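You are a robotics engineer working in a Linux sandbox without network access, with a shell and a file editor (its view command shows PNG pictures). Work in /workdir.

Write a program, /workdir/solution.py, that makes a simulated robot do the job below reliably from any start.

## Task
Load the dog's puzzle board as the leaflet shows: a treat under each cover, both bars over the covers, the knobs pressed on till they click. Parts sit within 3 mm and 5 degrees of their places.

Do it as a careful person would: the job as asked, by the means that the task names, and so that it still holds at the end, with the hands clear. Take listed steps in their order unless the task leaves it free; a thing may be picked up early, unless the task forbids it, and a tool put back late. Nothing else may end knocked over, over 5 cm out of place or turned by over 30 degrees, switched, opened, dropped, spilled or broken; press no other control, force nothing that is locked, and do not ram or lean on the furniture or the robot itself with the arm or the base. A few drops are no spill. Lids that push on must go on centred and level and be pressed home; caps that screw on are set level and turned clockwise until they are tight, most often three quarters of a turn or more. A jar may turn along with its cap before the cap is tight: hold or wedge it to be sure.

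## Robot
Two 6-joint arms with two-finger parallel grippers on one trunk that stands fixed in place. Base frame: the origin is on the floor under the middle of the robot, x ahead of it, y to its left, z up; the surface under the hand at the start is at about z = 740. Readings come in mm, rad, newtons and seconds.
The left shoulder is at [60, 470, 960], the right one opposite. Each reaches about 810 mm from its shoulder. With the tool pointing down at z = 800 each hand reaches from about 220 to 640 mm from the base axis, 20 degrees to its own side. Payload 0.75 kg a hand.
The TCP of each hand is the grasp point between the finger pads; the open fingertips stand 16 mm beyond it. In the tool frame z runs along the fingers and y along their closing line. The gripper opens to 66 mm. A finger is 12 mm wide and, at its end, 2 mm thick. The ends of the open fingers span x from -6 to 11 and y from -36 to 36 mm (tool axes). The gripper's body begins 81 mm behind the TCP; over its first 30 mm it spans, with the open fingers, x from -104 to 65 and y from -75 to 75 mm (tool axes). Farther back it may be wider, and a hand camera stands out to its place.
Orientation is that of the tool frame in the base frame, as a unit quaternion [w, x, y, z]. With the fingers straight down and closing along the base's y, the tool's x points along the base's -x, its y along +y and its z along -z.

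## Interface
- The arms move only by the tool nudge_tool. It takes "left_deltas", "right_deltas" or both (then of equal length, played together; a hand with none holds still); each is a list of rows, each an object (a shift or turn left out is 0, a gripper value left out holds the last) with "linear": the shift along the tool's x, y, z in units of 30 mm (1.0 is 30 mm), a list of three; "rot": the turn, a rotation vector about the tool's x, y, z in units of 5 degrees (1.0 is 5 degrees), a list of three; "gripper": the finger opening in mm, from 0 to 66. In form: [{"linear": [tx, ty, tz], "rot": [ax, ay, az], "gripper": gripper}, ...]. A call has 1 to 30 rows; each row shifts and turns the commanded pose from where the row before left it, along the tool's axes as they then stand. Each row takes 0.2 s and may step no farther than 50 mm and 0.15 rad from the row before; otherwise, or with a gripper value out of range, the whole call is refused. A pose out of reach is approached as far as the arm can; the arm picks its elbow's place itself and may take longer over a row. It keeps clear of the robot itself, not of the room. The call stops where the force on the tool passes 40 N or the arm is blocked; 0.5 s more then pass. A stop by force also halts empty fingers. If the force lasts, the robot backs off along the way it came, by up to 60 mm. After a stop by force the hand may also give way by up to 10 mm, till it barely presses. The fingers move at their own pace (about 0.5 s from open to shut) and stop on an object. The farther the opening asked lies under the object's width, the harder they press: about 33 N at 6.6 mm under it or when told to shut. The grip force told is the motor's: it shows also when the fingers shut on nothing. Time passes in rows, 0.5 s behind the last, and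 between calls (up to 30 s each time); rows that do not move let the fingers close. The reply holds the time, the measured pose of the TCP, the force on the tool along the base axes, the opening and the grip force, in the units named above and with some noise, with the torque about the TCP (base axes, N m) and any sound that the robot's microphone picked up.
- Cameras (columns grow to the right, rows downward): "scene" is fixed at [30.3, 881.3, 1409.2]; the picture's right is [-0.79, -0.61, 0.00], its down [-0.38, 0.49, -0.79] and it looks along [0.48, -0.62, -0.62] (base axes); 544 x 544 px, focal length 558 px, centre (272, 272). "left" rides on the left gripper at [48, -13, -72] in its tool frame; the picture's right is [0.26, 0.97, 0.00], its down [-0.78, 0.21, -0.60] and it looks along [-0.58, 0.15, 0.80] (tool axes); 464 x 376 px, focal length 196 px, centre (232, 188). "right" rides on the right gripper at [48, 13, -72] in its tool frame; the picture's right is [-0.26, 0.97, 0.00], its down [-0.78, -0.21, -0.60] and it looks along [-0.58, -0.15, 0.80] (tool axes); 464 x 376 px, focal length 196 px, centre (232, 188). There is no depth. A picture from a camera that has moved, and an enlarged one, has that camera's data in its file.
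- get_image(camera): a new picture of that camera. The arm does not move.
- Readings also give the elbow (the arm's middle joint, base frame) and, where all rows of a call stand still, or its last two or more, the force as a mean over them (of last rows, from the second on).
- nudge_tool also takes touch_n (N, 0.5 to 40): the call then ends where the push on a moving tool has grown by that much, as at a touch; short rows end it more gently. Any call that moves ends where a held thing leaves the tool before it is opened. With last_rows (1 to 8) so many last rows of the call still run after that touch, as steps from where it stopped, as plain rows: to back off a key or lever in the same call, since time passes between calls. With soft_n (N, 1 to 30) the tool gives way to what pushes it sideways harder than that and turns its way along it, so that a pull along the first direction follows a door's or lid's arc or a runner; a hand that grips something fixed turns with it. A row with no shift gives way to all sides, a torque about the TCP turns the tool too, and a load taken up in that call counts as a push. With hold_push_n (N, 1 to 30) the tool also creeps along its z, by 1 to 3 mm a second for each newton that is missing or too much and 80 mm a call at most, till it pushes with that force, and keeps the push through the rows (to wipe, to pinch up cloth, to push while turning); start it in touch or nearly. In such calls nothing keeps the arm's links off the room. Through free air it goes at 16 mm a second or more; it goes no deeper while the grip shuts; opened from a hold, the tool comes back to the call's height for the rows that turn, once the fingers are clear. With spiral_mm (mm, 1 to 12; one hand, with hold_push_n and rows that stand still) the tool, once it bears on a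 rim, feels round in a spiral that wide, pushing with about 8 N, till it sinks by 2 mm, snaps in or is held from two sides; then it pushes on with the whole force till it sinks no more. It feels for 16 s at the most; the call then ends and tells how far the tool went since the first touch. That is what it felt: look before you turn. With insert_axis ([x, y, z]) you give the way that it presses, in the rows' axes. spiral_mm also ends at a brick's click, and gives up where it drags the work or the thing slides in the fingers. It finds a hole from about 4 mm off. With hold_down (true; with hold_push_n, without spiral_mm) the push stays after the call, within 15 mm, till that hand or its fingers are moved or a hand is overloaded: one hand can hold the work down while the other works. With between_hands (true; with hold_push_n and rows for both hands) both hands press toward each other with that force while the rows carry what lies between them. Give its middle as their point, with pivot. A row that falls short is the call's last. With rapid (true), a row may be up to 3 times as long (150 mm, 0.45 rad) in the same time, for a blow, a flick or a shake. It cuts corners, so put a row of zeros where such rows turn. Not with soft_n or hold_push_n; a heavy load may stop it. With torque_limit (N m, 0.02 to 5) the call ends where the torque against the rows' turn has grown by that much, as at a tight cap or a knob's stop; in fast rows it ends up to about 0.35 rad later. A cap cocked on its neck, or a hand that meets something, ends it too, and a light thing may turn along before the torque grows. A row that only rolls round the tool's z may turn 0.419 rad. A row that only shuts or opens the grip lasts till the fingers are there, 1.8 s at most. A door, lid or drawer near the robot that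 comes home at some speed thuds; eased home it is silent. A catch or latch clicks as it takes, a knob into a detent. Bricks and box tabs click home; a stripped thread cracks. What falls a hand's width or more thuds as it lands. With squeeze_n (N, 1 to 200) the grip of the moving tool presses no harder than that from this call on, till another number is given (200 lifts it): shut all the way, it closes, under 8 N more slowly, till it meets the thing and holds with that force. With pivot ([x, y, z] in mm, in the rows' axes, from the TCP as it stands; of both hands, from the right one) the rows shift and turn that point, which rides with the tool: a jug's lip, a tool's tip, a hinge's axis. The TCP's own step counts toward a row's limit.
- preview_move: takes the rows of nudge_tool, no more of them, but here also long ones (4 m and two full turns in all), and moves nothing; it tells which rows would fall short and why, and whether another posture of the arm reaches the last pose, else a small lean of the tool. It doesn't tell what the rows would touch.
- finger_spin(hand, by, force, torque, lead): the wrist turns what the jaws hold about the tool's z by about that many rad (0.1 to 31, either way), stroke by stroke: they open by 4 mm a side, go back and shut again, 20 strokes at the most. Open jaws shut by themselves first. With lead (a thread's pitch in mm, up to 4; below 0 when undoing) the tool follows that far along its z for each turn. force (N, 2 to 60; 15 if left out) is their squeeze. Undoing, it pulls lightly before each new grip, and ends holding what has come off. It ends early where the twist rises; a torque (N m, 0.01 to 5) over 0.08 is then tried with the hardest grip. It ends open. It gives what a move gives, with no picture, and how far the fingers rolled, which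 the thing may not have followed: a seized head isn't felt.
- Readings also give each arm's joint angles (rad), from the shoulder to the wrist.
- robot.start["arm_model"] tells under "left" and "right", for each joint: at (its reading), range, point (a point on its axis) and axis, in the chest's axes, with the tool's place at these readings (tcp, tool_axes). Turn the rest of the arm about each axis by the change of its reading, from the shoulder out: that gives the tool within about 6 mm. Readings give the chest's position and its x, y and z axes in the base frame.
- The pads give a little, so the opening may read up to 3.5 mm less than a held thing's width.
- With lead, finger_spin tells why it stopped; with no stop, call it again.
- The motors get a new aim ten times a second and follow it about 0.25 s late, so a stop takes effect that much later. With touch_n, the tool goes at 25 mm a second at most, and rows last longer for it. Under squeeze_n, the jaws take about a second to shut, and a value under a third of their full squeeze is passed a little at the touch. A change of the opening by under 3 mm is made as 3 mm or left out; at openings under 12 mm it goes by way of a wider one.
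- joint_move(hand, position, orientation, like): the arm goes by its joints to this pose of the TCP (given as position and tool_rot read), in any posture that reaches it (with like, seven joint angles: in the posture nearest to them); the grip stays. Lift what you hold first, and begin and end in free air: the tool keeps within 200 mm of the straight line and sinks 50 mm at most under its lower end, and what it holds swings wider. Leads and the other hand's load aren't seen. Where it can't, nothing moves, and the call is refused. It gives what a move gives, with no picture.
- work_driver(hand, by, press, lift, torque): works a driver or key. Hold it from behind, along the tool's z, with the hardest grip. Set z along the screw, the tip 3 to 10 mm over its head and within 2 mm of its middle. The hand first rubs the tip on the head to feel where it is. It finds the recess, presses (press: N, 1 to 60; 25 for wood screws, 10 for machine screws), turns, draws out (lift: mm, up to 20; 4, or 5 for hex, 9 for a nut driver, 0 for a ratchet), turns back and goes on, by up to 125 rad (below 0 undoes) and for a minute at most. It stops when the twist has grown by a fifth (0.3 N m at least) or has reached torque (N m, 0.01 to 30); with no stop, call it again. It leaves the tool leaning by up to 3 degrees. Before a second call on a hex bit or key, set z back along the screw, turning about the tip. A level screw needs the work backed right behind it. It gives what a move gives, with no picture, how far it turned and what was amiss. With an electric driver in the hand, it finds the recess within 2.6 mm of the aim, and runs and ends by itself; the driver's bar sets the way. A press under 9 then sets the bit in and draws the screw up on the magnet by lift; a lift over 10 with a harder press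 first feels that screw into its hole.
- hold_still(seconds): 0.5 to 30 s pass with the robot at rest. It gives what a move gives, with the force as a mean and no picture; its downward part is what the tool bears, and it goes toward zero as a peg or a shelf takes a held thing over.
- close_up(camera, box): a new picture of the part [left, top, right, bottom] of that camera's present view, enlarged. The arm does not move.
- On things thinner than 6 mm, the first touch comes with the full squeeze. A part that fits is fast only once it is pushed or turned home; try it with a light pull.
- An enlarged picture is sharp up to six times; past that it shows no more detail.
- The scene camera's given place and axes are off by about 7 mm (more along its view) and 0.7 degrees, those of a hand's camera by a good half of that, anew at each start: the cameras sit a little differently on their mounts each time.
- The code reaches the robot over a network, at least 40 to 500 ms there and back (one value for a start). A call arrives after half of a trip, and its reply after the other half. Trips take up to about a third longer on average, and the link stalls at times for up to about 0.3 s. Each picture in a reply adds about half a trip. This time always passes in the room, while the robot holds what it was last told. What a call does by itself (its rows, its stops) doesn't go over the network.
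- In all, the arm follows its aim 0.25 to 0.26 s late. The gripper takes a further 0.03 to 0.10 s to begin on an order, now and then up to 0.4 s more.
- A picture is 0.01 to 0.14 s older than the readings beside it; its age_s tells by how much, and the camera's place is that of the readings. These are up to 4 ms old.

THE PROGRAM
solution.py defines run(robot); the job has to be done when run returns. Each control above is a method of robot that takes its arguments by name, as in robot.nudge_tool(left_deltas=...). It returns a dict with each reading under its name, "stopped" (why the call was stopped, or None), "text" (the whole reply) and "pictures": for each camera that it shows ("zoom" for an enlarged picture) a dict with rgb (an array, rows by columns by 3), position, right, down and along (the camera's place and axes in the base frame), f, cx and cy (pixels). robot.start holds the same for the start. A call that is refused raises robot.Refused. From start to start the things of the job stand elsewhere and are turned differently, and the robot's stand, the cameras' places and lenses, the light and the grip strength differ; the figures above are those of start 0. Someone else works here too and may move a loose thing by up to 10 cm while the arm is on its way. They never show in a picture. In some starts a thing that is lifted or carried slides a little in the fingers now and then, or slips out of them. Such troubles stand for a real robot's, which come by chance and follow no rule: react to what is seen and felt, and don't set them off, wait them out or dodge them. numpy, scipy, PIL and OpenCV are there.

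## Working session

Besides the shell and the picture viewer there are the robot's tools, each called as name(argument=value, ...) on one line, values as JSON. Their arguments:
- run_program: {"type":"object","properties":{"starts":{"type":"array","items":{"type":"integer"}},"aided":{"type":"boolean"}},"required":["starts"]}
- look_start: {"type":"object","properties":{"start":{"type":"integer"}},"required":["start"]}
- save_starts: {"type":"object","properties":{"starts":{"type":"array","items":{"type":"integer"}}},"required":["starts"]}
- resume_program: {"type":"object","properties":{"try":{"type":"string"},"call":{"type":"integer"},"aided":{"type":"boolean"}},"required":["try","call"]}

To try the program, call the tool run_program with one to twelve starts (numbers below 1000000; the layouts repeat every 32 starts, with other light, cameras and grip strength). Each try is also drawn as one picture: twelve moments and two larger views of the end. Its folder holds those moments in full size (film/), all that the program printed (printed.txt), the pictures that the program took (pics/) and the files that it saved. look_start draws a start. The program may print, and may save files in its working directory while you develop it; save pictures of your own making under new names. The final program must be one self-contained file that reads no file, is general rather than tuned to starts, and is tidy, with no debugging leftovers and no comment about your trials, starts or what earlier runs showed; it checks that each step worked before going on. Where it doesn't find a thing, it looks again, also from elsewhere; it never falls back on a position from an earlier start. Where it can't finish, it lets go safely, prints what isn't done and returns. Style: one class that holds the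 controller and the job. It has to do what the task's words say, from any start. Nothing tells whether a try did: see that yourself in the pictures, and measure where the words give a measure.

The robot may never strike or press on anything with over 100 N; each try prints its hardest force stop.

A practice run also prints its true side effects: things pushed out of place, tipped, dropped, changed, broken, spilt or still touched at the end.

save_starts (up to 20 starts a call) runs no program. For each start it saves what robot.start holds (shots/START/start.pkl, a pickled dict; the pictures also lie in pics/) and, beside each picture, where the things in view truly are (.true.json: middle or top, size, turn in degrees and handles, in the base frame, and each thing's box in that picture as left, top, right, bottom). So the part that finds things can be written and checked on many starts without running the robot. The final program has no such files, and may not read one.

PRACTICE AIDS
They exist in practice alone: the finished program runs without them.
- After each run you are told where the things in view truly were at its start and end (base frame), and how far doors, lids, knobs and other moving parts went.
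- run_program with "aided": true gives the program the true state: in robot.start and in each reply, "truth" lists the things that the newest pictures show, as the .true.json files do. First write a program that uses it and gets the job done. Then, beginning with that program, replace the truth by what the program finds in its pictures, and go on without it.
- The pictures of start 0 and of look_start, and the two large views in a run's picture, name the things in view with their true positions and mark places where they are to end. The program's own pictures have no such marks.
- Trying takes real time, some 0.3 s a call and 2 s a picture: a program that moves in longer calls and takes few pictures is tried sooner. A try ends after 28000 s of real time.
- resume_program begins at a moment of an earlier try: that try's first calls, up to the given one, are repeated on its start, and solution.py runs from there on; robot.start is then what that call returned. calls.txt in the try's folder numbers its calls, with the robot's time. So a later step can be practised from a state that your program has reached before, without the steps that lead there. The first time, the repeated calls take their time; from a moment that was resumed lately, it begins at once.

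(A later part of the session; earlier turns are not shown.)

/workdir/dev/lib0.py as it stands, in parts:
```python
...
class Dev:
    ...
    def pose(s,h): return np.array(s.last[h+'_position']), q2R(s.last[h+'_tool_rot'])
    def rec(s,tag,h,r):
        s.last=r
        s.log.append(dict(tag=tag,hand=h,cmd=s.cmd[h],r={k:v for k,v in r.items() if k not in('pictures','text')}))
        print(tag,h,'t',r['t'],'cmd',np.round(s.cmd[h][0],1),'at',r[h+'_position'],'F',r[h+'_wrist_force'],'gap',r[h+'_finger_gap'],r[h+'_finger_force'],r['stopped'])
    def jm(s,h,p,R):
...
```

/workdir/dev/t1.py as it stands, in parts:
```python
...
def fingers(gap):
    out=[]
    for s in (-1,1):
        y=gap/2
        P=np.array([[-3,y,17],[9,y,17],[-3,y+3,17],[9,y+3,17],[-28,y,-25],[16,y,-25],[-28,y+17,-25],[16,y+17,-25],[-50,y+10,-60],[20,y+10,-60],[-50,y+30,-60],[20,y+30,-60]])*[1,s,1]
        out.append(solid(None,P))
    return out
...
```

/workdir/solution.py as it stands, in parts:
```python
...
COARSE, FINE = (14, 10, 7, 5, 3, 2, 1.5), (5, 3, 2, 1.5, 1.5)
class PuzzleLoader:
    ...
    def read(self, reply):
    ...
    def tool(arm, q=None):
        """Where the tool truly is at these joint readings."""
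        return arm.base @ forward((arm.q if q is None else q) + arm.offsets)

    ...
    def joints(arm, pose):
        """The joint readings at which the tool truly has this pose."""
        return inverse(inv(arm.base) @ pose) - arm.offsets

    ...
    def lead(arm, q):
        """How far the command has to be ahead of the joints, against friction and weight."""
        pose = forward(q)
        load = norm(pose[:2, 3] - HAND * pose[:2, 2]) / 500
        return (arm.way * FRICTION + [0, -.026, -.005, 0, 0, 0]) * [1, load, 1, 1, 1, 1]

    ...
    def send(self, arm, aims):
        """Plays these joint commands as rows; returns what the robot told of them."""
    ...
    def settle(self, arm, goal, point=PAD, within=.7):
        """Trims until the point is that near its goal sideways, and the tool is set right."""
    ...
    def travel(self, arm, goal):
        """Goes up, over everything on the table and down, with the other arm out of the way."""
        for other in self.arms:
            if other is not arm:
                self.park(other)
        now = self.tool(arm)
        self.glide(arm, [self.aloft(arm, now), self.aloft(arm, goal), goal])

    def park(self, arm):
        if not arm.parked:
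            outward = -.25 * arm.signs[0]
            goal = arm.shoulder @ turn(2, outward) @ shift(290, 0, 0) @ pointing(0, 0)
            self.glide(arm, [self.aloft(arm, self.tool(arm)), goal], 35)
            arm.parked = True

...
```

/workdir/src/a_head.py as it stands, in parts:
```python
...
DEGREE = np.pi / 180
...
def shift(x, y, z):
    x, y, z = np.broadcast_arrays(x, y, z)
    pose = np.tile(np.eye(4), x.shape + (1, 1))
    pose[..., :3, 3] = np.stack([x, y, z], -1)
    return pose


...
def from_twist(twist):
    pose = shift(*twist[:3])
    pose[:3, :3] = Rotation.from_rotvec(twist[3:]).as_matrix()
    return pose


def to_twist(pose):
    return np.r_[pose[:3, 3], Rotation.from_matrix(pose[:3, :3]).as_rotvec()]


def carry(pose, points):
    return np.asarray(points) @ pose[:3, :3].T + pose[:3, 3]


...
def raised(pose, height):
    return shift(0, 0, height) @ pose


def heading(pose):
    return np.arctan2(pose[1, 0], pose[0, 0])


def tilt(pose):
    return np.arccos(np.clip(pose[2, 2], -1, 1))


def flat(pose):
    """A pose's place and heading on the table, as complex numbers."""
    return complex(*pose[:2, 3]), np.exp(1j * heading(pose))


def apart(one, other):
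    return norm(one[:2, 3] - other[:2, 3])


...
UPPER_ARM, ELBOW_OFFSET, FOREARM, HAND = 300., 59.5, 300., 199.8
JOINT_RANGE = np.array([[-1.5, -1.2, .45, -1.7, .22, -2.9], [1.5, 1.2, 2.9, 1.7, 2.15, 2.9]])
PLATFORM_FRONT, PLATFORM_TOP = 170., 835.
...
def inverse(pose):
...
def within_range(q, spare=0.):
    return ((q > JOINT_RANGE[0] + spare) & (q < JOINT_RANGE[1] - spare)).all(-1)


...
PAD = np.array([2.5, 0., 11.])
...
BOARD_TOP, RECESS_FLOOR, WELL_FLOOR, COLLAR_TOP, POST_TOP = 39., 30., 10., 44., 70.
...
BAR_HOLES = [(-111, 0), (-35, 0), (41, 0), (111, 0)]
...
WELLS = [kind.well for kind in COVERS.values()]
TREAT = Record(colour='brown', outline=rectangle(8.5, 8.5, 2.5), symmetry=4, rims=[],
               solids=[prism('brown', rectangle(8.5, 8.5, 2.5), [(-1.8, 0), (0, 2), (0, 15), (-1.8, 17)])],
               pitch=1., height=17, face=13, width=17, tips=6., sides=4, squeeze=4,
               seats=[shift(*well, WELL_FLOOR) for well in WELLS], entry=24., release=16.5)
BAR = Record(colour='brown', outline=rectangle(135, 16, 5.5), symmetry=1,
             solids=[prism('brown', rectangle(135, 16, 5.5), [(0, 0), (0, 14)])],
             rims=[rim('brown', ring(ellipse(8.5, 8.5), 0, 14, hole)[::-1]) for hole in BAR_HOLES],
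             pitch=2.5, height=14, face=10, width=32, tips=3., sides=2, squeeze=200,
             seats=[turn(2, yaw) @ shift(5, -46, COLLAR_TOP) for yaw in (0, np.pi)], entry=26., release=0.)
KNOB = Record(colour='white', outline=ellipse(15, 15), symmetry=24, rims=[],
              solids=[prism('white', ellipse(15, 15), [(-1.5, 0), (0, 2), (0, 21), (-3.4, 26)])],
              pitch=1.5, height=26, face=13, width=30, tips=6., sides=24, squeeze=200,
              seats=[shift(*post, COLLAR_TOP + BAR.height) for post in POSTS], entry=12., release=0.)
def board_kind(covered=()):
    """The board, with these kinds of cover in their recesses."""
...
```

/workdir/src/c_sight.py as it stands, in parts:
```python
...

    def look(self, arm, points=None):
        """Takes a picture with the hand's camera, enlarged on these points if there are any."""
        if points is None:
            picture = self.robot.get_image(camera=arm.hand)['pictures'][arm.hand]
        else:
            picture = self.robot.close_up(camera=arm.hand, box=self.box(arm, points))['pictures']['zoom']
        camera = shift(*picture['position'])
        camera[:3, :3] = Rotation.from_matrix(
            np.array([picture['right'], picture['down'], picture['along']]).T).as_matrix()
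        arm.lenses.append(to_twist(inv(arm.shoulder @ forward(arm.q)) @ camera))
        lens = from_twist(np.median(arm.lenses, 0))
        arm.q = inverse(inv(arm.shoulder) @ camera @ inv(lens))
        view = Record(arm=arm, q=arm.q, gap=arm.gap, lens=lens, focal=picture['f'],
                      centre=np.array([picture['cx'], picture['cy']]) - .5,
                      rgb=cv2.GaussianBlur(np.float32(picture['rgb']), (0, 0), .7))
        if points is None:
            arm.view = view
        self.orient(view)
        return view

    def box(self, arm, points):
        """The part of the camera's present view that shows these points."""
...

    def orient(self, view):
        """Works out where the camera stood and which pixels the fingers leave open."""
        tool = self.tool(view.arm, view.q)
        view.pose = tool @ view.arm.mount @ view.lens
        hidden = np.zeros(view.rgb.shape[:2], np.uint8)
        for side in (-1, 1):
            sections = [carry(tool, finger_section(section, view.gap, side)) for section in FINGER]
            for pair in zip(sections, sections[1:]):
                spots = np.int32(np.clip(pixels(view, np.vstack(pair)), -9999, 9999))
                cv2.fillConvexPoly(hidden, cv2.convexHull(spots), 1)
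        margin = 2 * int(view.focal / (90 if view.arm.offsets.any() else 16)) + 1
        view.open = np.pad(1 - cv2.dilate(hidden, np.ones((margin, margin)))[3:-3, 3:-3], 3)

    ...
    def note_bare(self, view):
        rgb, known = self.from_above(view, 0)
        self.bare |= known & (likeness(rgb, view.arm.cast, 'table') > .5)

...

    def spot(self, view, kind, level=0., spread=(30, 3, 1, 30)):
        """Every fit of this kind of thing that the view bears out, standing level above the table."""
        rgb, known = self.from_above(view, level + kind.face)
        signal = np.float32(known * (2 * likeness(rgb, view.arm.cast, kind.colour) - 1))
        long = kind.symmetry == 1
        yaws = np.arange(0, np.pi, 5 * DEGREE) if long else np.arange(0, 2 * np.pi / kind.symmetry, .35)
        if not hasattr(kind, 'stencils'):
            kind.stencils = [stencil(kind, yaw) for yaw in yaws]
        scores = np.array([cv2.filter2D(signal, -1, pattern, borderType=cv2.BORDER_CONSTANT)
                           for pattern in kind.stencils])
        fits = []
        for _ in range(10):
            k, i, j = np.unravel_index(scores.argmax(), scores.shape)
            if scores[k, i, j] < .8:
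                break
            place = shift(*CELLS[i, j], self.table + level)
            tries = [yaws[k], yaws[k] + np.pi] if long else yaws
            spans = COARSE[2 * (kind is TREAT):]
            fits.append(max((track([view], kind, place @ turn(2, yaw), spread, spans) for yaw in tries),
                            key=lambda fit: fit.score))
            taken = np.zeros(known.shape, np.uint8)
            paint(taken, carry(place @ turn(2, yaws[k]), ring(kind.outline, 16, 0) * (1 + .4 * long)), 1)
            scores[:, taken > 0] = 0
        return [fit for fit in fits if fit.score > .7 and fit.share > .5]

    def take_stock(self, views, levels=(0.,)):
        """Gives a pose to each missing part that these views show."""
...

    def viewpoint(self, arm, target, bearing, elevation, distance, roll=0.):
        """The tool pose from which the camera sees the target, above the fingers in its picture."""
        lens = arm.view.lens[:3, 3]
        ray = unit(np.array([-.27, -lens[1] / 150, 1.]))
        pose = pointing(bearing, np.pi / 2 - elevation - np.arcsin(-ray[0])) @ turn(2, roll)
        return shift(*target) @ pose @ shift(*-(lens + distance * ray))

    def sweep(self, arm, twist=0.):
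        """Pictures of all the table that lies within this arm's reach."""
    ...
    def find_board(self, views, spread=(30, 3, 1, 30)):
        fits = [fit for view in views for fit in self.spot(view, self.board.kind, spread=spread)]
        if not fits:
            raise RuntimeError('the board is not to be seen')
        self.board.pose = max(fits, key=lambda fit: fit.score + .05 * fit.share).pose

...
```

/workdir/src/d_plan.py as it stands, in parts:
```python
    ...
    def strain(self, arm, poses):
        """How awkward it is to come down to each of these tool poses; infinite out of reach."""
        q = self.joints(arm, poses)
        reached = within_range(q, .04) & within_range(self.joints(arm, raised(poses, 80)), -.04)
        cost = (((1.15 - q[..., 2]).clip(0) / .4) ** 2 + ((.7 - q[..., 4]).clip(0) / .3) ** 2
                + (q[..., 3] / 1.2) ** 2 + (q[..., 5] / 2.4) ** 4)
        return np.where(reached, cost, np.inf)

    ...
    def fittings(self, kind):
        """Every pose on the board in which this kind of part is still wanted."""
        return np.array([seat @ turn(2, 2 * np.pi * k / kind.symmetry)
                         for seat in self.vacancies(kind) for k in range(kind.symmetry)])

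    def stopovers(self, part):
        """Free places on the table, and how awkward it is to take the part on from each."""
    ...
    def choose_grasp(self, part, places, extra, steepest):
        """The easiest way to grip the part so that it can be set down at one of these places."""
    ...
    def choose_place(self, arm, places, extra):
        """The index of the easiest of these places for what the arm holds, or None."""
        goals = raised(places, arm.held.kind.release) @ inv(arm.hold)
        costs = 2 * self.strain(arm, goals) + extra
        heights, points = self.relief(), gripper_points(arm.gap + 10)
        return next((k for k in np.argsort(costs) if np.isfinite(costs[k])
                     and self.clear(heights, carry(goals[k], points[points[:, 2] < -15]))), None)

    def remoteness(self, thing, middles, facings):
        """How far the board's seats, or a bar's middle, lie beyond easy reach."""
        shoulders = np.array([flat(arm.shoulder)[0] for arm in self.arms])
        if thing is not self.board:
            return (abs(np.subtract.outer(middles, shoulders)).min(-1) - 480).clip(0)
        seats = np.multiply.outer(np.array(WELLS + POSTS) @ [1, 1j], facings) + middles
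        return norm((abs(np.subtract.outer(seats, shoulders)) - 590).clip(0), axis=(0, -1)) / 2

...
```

View /workdir/tmp/a.png

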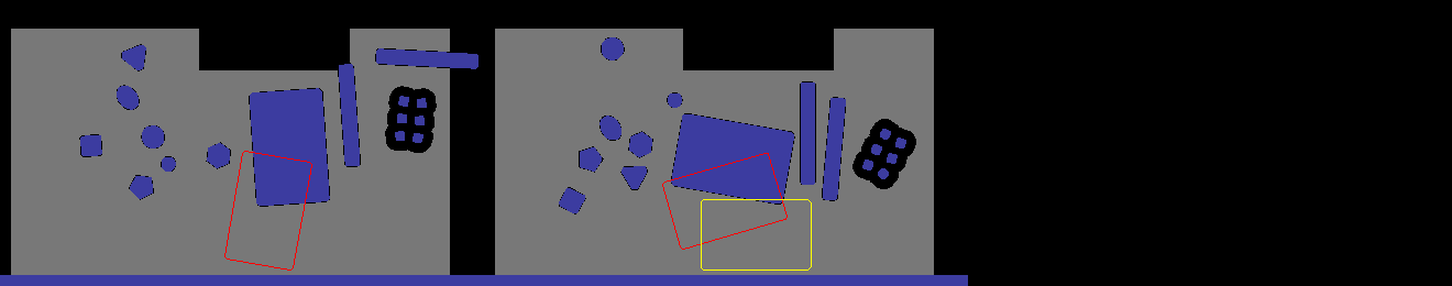

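```bash
cd /workdir && python3 - <<'E'
s=open('src/a_head.py').read()
s=s.replace("JOINT_RANGE = np.array([[-1.5, -1.2, .45, -1.7, .22, -2.9], [1.5, 1.2, 2.9, 1.7, 2.15, 2.9]])","JOINT_RANGE = np.array([[-1.5, -1.2, .48, -1.7, .22, -2.85], [1.5, 1.2, 2.9, 1.7, 2.1, 2.85]])")
open('src/a_head.py','w').write(s)
s=open('src/d_plan.py').read()
s=s.replace("reached = within_range(q, .04) & within_range(self.joints(arm, raised(poses, 80)), -.04)","reached = within_range(q) & within_range(self.joints(arm, raised(poses, 80)), -.07)")
s=s.replace("+ (q[..., 3] / 1.2) ** 2 + (q[..., 5] / 2.4) ** 4)","+ ((q[..., 1] - 1.1).clip(0) / .05) ** 2 + (q[..., 3] / 1.2) ** 2 + (q[..., 5] / 2.4) ** 4)")
open('src/d_plan.py','w').write(s)
s=open('src/c_sight.py').read()
a=s.index("    def look(");b=s.index("        camera = shift(*picture['position'])")
s=s[:a]+'''    def look(self, arm):
        """Takes a picture with the hand's camera, whose place also tells the joints more finely."""
        picture = self.robot.get_image(camera=arm.hand)['pictures'][arm.hand]
'''+s[b:]
a=s.index("        if points is None:\n            arm.view");b=s.index("    def orient(")
s=s[:a]+'''        self.orient(view)
        return view

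'''+s[b:]
s=s.replace("        lens = from_twist(np.median(arm.lenses, 0))\n        arm.q = inverse(inv(arm.shoulder) @ camera @ inv(lens))\n        view = Record(arm=arm, q=arm.q, gap=arm.gap, lens=lens, focal","        arm.lens = from_twist(np.median(arm.lenses, 0))\n        arm.q = inverse(inv(arm.shoulder) @ camera @ inv(arm.lens))\n        view = Record(arm=arm, q=arm.q, gap=arm.gap, lens=arm.lens, focal")
s=s.replace("lens = arm.view.lens[:3, 3]","lens = arm.lens[:3, 3]")
s=s.replace("spread=(30, 3, 1, 30)","spread=(30, 1.5, 1, 30)")
s=s.replace("    def viewpoint(",'''    def refit(self, view, thing, spread):
        """Measures a thing anew, near where it should be; tells whether it is there."""
        screens, best = self.screens(thing), None
        for spans in (FINE, COARSE):
            fit = track([view], thing.kind, thing.pose, spread, spans, screens)
            if best is None or fit.score > best.score:
                best = fit
            if best.score > .92:
                break
        if best.score > .7:
            thing.pose = best.pose
        return best.score > .7

    def viewpoint(''')
open('src/c_sight.py','w').write(s)
E
cat > src/e_job.py <<'E'
    # The job

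    def approach(self, arm, thing, grasp, gap, above):
        """Comes down to a thing in two stages, measuring it at each, and ends at the grasp."""
        self.travel(arm, raised(thing.pose @ grasp, above + 45))
        self.grip(arm, gap)
        for height in (above + 45, above):
            if height == above:
                self.glide(arm, [raised(thing.pose @ grasp, above)], 12)
            view, before = self.look(arm), thing.pose
            self.note_bare(view)
            if not self.refit(view, thing, (10, 2, 1, 10)):
                self.miss(thing, view)
            if apart(before, thing.pose) > 12:
                raise RuntimeError(f'the {thing.name} has moved')
        goal = thing.pose @ grasp
        self.settle(arm, raised(goal, above - 3), within=1.5)
        self.descend(arm, goal, PAD)

    def miss(self, thing, view):
        if thing is self.board:
            self.find_board([view])
        else:
            thing.pose = None
            self.take_stock([view])
        raise RuntimeError(f'the {thing.name} is not where it was')

    def descend(self, arm, goal, point):
        """Lowers a point of the tool to its goal, and tells whether it got there."""
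        for attempt in range(4):
            now = self.tool(arm)
            height = (carry(now, point) - carry(goal, point))[2]
            if height < 1:
                return True
            self.trim(arm, raised(now, -height) if attempt else goal, point)
        return False

    def relax(self, arm):
        """Takes all push out of the command, so that the tool stays put when it lets go."""
        arm.way = np.zeros(6)
        self.send(arm, [arm.q + self.lead(arm, arm.q)])

    def rise(self, arm, height):
        self.glide(arm, [raised(self.tool(arm), height)], 8)

    @staticmethod
    def holds(arm, kind):
        return kind.width - 5 < arm.gap < kind.width + 3

    def drag(self, thing, holes, tips):
        """Draws a thing nearer with the shut fingertips in a hole; tells whether there was a way."""
        pull = self.choose_drag(thing, holes, tips)
        if pull is None:
            return False
        arm = pull.arm
        self.approach(arm, thing, pull.grasp, 0, thing.kind.face - tips + 10)
        self.glide(arm, [shift(*pull.way) @ thing.pose @ pull.grasp], 5)
        self.relax(arm)
        self.rise(arm, 70)
        return True

    def fetch(self, parts):
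        """Picks up the handiest of these parts, for its seat or else for a nearer place."""
        plans = [(self.choose_grasp(part, self.board.pose @ self.fittings(part.kind), 0, STEEPEST), part)
                 for part in parts]
        if not any(plan for plan, _ in plans):
            plans = [(self.choose_grasp(part, *self.stopovers(part), 55), part) for part in parts]
        plans = [(plan, part) for plan, part in plans if plan]
        if not plans:
            if any(self.drag(part, BAR_HOLES, 4) for part in parts if part.kind is BAR):
                return
            raise RuntimeError(f'there is no way to grip the {parts[0].name}')
        plan, part = min(plans, key=lambda pair: pair[0].cost)
        arm, kind = plan.arm, part.kind
        self.approach(arm, part, plan.grasp, plan.gap, kind.height - kind.tips + 10)
        self.grip(arm, 0, kind.squeeze)
        if not self.holds(arm, kind):
            self.grip(arm, plan.gap)
            raise RuntimeError(f'the {part.name} was not gripped')
        arm.held, arm.hold = part, inv(self.tool(arm)) @ part.pose
        self.rise(arm, 50)
        self.gauge(arm, self.look(arm))

    def gauge(self, arm, view):
        """Measures how the part lies in the fingers."""
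        if not self.refit(view, arm.held, (3, 3, 5, 6)):
            raise RuntimeError(f'the {arm.held.name} is not to be seen in the fingers')
        arm.hold = inv(self.tool(arm)) @ arm.held.pose

    def deliver(self, arm):
        """Fits what the arm holds, or sets it down where it can be gripped better."""
        part = arm.held
        seats = self.fittings(part.kind)
        k = self.choose_place(arm, self.board.pose @ seats, 0)
        if k is not None and tilt(arm.hold) > np.pi - (STEEPEST + 4) * DEGREE:
            return self.fit(arm, seats[k])
        places, costs = self.stopovers(part)
        k = self.choose_place(arm, places, costs)
        if k is None:
            raise RuntimeError(f'there is no place for the {part.name}')
        goal = places[k] @ inv(arm.hold)
        self.travel(arm, raised(goal, 15))
        self.descend(arm, raised(goal, -2), arm.hold[:3, 3])
        self.let_go(arm)
        self.refit(self.look(arm), part, (5, 2, 1, 6))

    def let_go(self, arm):
        part = arm.held
        part.pose, arm.held = self.tool(arm) @ arm.hold, None
        self.relax(arm)
        self.grip(arm, part.kind.width + 10)
        self.rise(arm, 55)

    def fit(self, arm, seat):
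        """Lines the part up over its seat by sight, lowers it, lets go and sees that it sits."""
        part, kind = arm.held, arm.held.kind

        def over(height):
            return raised(self.board.pose @ seat, height) @ inv(arm.hold)

        def measure():
            view = self.look(arm)
            self.gauge(arm, view)
            if not self.refit(view, self.board, (8, 2, .7, 3)):
                self.miss(self.board, view)
            return to_twist(inv(self.board.pose @ seat) @ part.pose)

        self.travel(arm, over(kind.entry + 35))
        measure()
        self.glide(arm, [over(kind.entry + 8)], 10)
        for _ in range(4):
            off = measure()
            if norm(off[:2]) < .9 and off[2] < kind.entry + 8 and abs(off[5]) < .8 * DEGREE:
                break
            self.settle(arm, over(kind.entry + 4), arm.hold[:3, 3])
        self.descend(arm, over(kind.release), arm.hold[:3, 3])
        off = measure()
        if kind is KNOB:
            self.press(arm, over(0))
        elif off[2] > kind.release + 2.5:
            self.rise(arm, 30)
            raise RuntimeError(f'the {part.name} did not go in')
        self.let_go(arm)
        self.inspect(self.look(arm), part, seat)

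    def press(self, arm, goal):
        for _ in range(10):
            now = self.tool(arm)
            text = self.trim(arm, raised(now, -4), arm.hold[:3, 3])
            if 'click' in text:
                break

    def inspect(self, view, part, seat):
        """Counts the part as fitted if the view shows it in its seat."""
        self.refit(view, self.board, (8, 2, .7, 3))
        part.pose = self.board.pose @ seat
        if not self.refit(view, part, (5, 4, 6, 8)):
            part.pose = None
            raise RuntimeError(f'the {part.name} is not in its seat')
        off = to_twist(inv(self.board.pose @ seat) @ part.pose)
        if part.kind is not TREAT and (norm(off[:3]) > 2.5 or norm(off[3:5]) > 4 * DEGREE):
            raise RuntimeError(f'the {part.name} does not sit right')
        part.seat = seat
        self.board.kind = board_kind([other.kind for other in self.parts if other.seat is not None])

    def search(self):
        for arm in self.arms:
            views = self.sweep(arm, self.dice.uniform(-.5, .5))
            self.take_stock(views, (0, BOARD_TOP))

    def step(self, stage):
        """Does the next thing for the parts of this stage."""
        for arm in self.arms:
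            if arm.held and not self.holds(arm, arm.held.kind):
                lost, arm.held = arm.held, None
                self.miss(lost, self.look(arm))
            if arm.held:
                return self.deliver(arm)
        found = [part for part in stage if part.pose is not None]
        if not found:
            return self.search()
        self.fetch(found)

    def draw_board(self):
        for _ in range(6):
            before = self.board.pose
            if not self.drag(self.board, WELLS, 20):
                return
            arm = next(arm for arm in self.arms if not arm.parked)
            self.travel(arm, raised(self.tool(arm), 90))
            view = self.look(arm)
            self.find_board([view])
            self.note_bare(view)

    def work(self):
        self.survey()
        self.draw_board()
        for first, last in ((0, 6), (6, 12), (12, 14), (14, 16)):
            setbacks = 0
            while setbacks < 4 and (stage := [part for part in self.parts[first:last] if part.seat is None]):
                try:
                    self.step(stage)
                except RuntimeError as setback:
                    print(setback)
                    setbacks += 1
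            if setbacks == 4:
                return
        for arm in self.arms:
            self.park(arm)
E
cat > dev/tail_job.py <<'E'


import pickle, time, traceback
LOG=open('log.txt','w')
def log(*a): print(*a,file=LOG,flush=True)
_track=track
def dg(t): return np.r_[t[:3],t[3:]/DEGREE]
class Dev(PuzzleLoader):
    views=[]; n=0; marks=[]
    def call(self,control,**k):
        self.n+=1; r=super().call(control,**k)
        if r['stopped'] or 'click' in r['text'] or 'thud' in r['text'] or 'short' in r['text']: log(f'   [{self.n}] TEXT',r['stopped'],'|',' '.join(l for l in r['text'].split('\n') if not l.startswith(('left_','right_','chest','t:')))[:400])
        return r
    def look(self,arm):
        self.n+=1; v=super().look(arm); v.n=self.n
        self.views.append(dict(n=self.n,hand=arm.hand,q=v.q,gap=v.gap,focal=v.focal,centre=v.centre,lens=v.lens,t=self.reply['t'],fits=[],
            things=[(p.name,p.pose,p.seat) for p in [self.board]+self.parts])); return v
    def calibrate(self,sightings):
        ok=super().calibrate(sightings)
        log('calib',ok,len(sightings),self.table,np.array([norm(s.weight@to_twist(s.camera@inv(self.tool(s.view.arm,s.view.q)@s.view.arm.mount@s.view.lens)@self.board.pose)) for s in sightings]))
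        return ok
    def survey(self):
        super().survey()
        for p in [self.board]+self.parts: log(p.name,None if p.pose is None else (p.pose[:3,3],round(heading(p.pose)/DEGREE,1)))
    def refit(self,view,thing,spread):
        global track
        fits=[]
        def spy(*a,**k): fits.append(_track(*a,**k)); fits[-1].guess=a[2]; return fits[-1]
        track=spy
        try: ok=super().refit(view,thing,spread)
        finally: track=_track
        f=max(fits,key=lambda f:f.score)
        self.views[-1]['fits'].append(([p is thing for p in [self.board]+self.parts].index(True),f.guess,f.pose,spread,[(p.name,p.pose) for p in self.screens(thing)]))
        log(f'   [{view.n}] refit {thing.name} {ok} score {f.score:.2f} share {f.share:.2f} n{len(fits)} moved',dg(to_twist(inv(f.guess)@f.pose)),f'z {f.pose[2,3]-self.table:.1f}')
        return ok
    def trim(self,arm,goal,point,pace=4.):
        e=lambda: np.r_[carry(goal,point)-carry(self.tool(arm),point),to_twist(goal@inv(self.tool(arm)))[3:]/DEGREE]
        a,q,aim=e(),arm.q,arm.aim; r=super().trim(arm,goal,point,pace)
        log(f'      [{self.n}] trim',a,'->',e(),'dq',(arm.q-q)*1e3,'daim',(arm.aim-aim)*1e3,'F',arm.force.round()); return r
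    def glide(self,arm,goals,pace=25.):
        super().glide(arm,goals,pace)
        log(f'      [{self.n}] glide {arm.hand} miss',goals[-1][:3,3]-self.tool(arm)[:3,3],'q',arm.q,'dq',(self.joints(arm,goals[-1])-arm.q)*1e3,'way',arm.way)
    def grip(self,arm,gap,squeeze=200):
        b=self.tool(arm); super().grip(arm,gap,squeeze); log(f'      [{self.n}] grip {gap} -> {arm.gap}',self.reply[arm.hand+'_finger_force'],'moved',self.tool(arm)[:3,3]-b[:3,3])
    def approach(self,arm,thing,grasp,gap,above):
        log(f'[{self.n}] APPROACH {thing.name} {arm.hand} at',thing.pose[:3,3],f'{heading(thing.pose)/DEGREE:.0f} lean {180-tilt(grasp)/DEGREE:.0f} gap {gap} t {self.reply["t"]}')
        super().approach(arm,thing,grasp,gap,above); log('   arrived',dg(to_twist(inv(thing.pose@grasp)@self.tool(arm))))
    def fit(self,arm,seat):
        log(f'[{self.n}] FIT {arm.held.name} {arm.hand}',seat[:3,3],f'lean {180-tilt(arm.hold)/DEGREE:.0f}'); self.seat_now=seat; self.part_now=arm.held
        super().fit(arm,seat)
    def inspect(self,view,part,seat):
        try: super().inspect(view,part,seat)
        finally:
            if part.pose is not None: log('   RESULT',part.name,dg(to_twist(inv(self.board.pose@seat)@part.pose)))
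    def choose_drag(self,thing,holes,tips):
        p=super().choose_drag(thing,holes,tips); log('DRAG',thing.name,thing.pose[:3,3],round(heading(thing.pose)/DEGREE),self.remoteness(thing,*flat(thing.pose)),p and (p.grasp[:2,3],p.way)); return p
    def step(self,stage):
        self.marks.append((self.n,pickle.dumps(self.state())))
        try: super().step(stage)
        except RuntimeError as e: log(f'[{self.n}] SETBACK',e); raise
    def state(self):
        P=[self.board]+self.parts
        return dict(arms=[{**vars(a),'held':a.held and [p is a.held for p in P].index(True)} for a in self.arms],table=self.table,bare=np.packbits(self.bare),things=[{k:v for k,v in vars(p).items() if k!='kind'} for p in P])
    def restore(self,S):
        P=[self.board]+self.parts
        for p,t in zip(P,S['things']): vars(p).update(t)
        for a,o in zip(self.arms,S['arms']): vars(a).update(o); a.held=a.held and P[a.held]
        self.table=S['table']; self.bare=np.unpackbits(S['bare'])[:self.bare.size].reshape(self.bare.shape)>0
        self.board.kind=board_kind([o.kind for o in self.parts if o.seat is not None])
RESUME=None
def run(robot):
    np.set_printoptions(precision=1,suppress=True,linewidth=250,floatmode='fixed')
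    d=Dev(robot); t=time.process_time()
    if RESUME:
        import base64,zlib
        d.n,S=pickle.loads(zlib.decompress(base64.b64decode(RESUME))); d.restore(pickle.loads(S)); d.survey=d.draw_board=lambda:None
    try: d.work()
    except Exception as e: print('ERR',traceback.format_exc()[-900:]); log('ERR',e)
    print('cpu',round(time.process_time()-t),'t',d.reply['t'],'fitted',sum(p.seat is not None for p in d.parts))
    pickle.dump(dict(views=d.views,marks=d.marks,state=d.state()),open('log.pkl','wb'))
E
cat > build.sh <<'E'
#!/bin/bash
cat src/*.py dev/tail_${1:-job}.py > solution.py && python3 -c "import ast;ast.parse(open('solution.py').read())" && wc -l solution.py
E
chmod +x build.sh; ./build.sh
```

```text
1245 solution.py
```

run_program(starts=[10,7])

```text
start 10: the program ran to its end; ended at 337 s after 140 calls; force stops 0; side effects: pz treat6 is still touched; pz treat6 does not stay where it was left; picture: runs/012_start10/film.png
truly, at the start (base frame, mm): puzzle board middle [464.0, 16.0, 775.0], turned -161.0 degrees; dog treat middle [503.0, -365.0, 752.0], turned -101.0 degrees; dog treat middle [488.0, -410.0, 752.0], turned -120.0 degrees; dog treat middle [549.0, -379.0, 752.0], turned -104.0 degrees; dog treat middle [534.0, -425.0, 752.0], turned -93.0 degrees; dog treat middle [594.0, -394.0, 752.0], turned -113.0 degrees; dog treat middle [579.0, -440.0, 752.0], turned -98.0 degrees; round cover middle [561.0, 410.0, 759.0], turned -150.0 degrees; square cover middle [601.0, 538.0, 759.0], turned 162.0 degrees; triangle cover middle [597.0, 276.0, 759.0], turned 145.0 degrees; hexagon cover middle [474.0, 220.0, 759.0], turned 18.0 degrees; oval cover middle [702.0, 499.0, 759.0], turned -25.0 degrees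; pentagon cover middle [360.0, 374.0, 759.0], turned -127.0 degrees; lock bar middle [562.0, -183.0, 747.0], turned 6.0 degrees; lock bar middle [322.0, -319.0, 747.0], turned -86.0 degrees; lock knob middle [654.0, 409.0, 753.0], turned 19.0 degrees
truly, at the end (base frame, mm): puzzle board middle [356.0, 14.0, 775.0], turned -179.0 degrees; dog treat middle [503.0, -365.0, 752.0], turned -101.0 degrees; dog treat middle [488.0, -410.0, 752.0], turned -120.0 degrees; dog treat middle [549.0, -379.0, 752.0], turned -104.0 degrees; dog treat middle [534.0, -425.0, 752.0], turned -93.0 degrees; dog treat middle [594.0, -394.0, 752.0], turned -113.0 degrees; dog treat middle [252.0, -33.0, 817.0], turned 0.0 degrees; round cover middle [561.0, 410.0, 759.0], turned -150.0 degrees; square cover middle [601.0, 538.0, 759.0], turned 162.0 degrees; triangle cover middle [597.0, 276.0, 759.0], turned 145.0 degrees; hexagon cover middle [474.0, 220.0, 759.0], turned 18.0 degrees; oval cover middle [702.0, 499.0, 759.0], turned -25.0 degrees; pentagon cover middle [360.0, 374.0, 759.0], turned -127.0 degrees; lock bar middle [562.0, -183.0, 747.0], turned 6.0 degrees; lock bar middle [322.0, -319.0, 747.0], turned -86.0 degrees; lock knob middle [654.0, 409.0, 753.0], turned 19.0 degrees
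the treat is not to be seen in the fingers
the treat is not to be seen in the fingers
the treat is not to be seen in the fingers
the treat is not to be seen in the fingers
cpu 35 t 335.9 fitted 0

start 7: the program ran to its end; ended at 326 s after 138 calls; force stops 0; side effects: pz treat2 is still touched; picture: runs/012_start7/film.png
truly, at the start (base frame, mm): puzzle board middle [465.0, -26.0, 775.0], turned 0.0 degrees; dog treat middle [607.0, -399.0, 752.0], turned -109.0 degrees; dog treat middle [586.0, -442.0, 752.0], turned -128.0 degrees; dog treat middle [650.0, -420.0, 752.0], turned -112.0 degrees; dog treat middle [629.0, -463.0, 752.0], turned -101.0 degrees; dog treat middle [693.0, -441.0, 752.0], turned -121.0 degrees; dog treat middle [672.0, -484.0, 752.0], turned -106.0 degrees; round cover middle [454.0, 149.0, 759.0], turned -130.0 degrees; square cover middle [553.0, 445.0, 759.0], turned 101.0 degrees; triangle cover middle [690.0, 241.0, 759.0], turned 176.0 degrees; hexagon cover middle [318.0, 206.0, 759.0], turned -17.0 degrees; oval cover middle [604.0, 190.0, 759.0], turned -98.0 degrees; pentagon cover middle [420.0, 416.0, 759.0], turned 161.0 degrees; lock bar middle [494.0, -192.0, 747.0], turned -179.0 degrees; lock bar middle [427.0, -309.0, 747.0], turned -176.0 degrees; lock knob middle [509.0, 304.0, 753.0], turned -66.0 degrees
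truly, at the end (base frame, mm): puzzle board middle [362.0, 1.0, 775.0], turned 1.0 degrees; dog treat middle [607.0, -399.0, 752.0], turned -109.0 degrees; dog treat middle [255.0, -49.0, 819.0], turned -88.0 degrees; dog treat middle [650.0, -420.0, 752.0], turned -112.0 degrees; dog treat middle [629.0, -463.0, 752.0], turned -101.0 degrees; dog treat middle [693.0, -441.0, 752.0], turned -121.0 degrees; dog treat middle [672.0, -484.0, 752.0], turned -106.0 degrees; round cover middle [454.0, 149.0, 759.0], turned -130.0 degrees; square cover middle [553.0, 445.0, 759.0], turned 101.0 degrees; triangle cover middle [690.0, 241.0, 759.0], turned 176.0 degrees; hexagon cover middle [318.0, 206.0, 759.0], turned -17.0 degrees; oval cover middle [604.0, 190.0, 759.0], turned -98.0 degrees; pentagon cover middle [420.0, 416.0, 759.0], turned 161.0 degrees; lock bar middle [494.0, -192.0, 747.0], turned -179.0 degrees; lock bar middle [427.0, -309.0, 747.0], turned -176.0 degrees; lock knob middle [509.0, 304.0, 753.0], turned -66.0 degrees
the treat is not to be seen in the fingers
the treat is not to be seen in the fingers
the treat is not to be seen in the fingers
the treat is not to be seen in the fingers
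cpu 35 t 325.7 fitted 0
```

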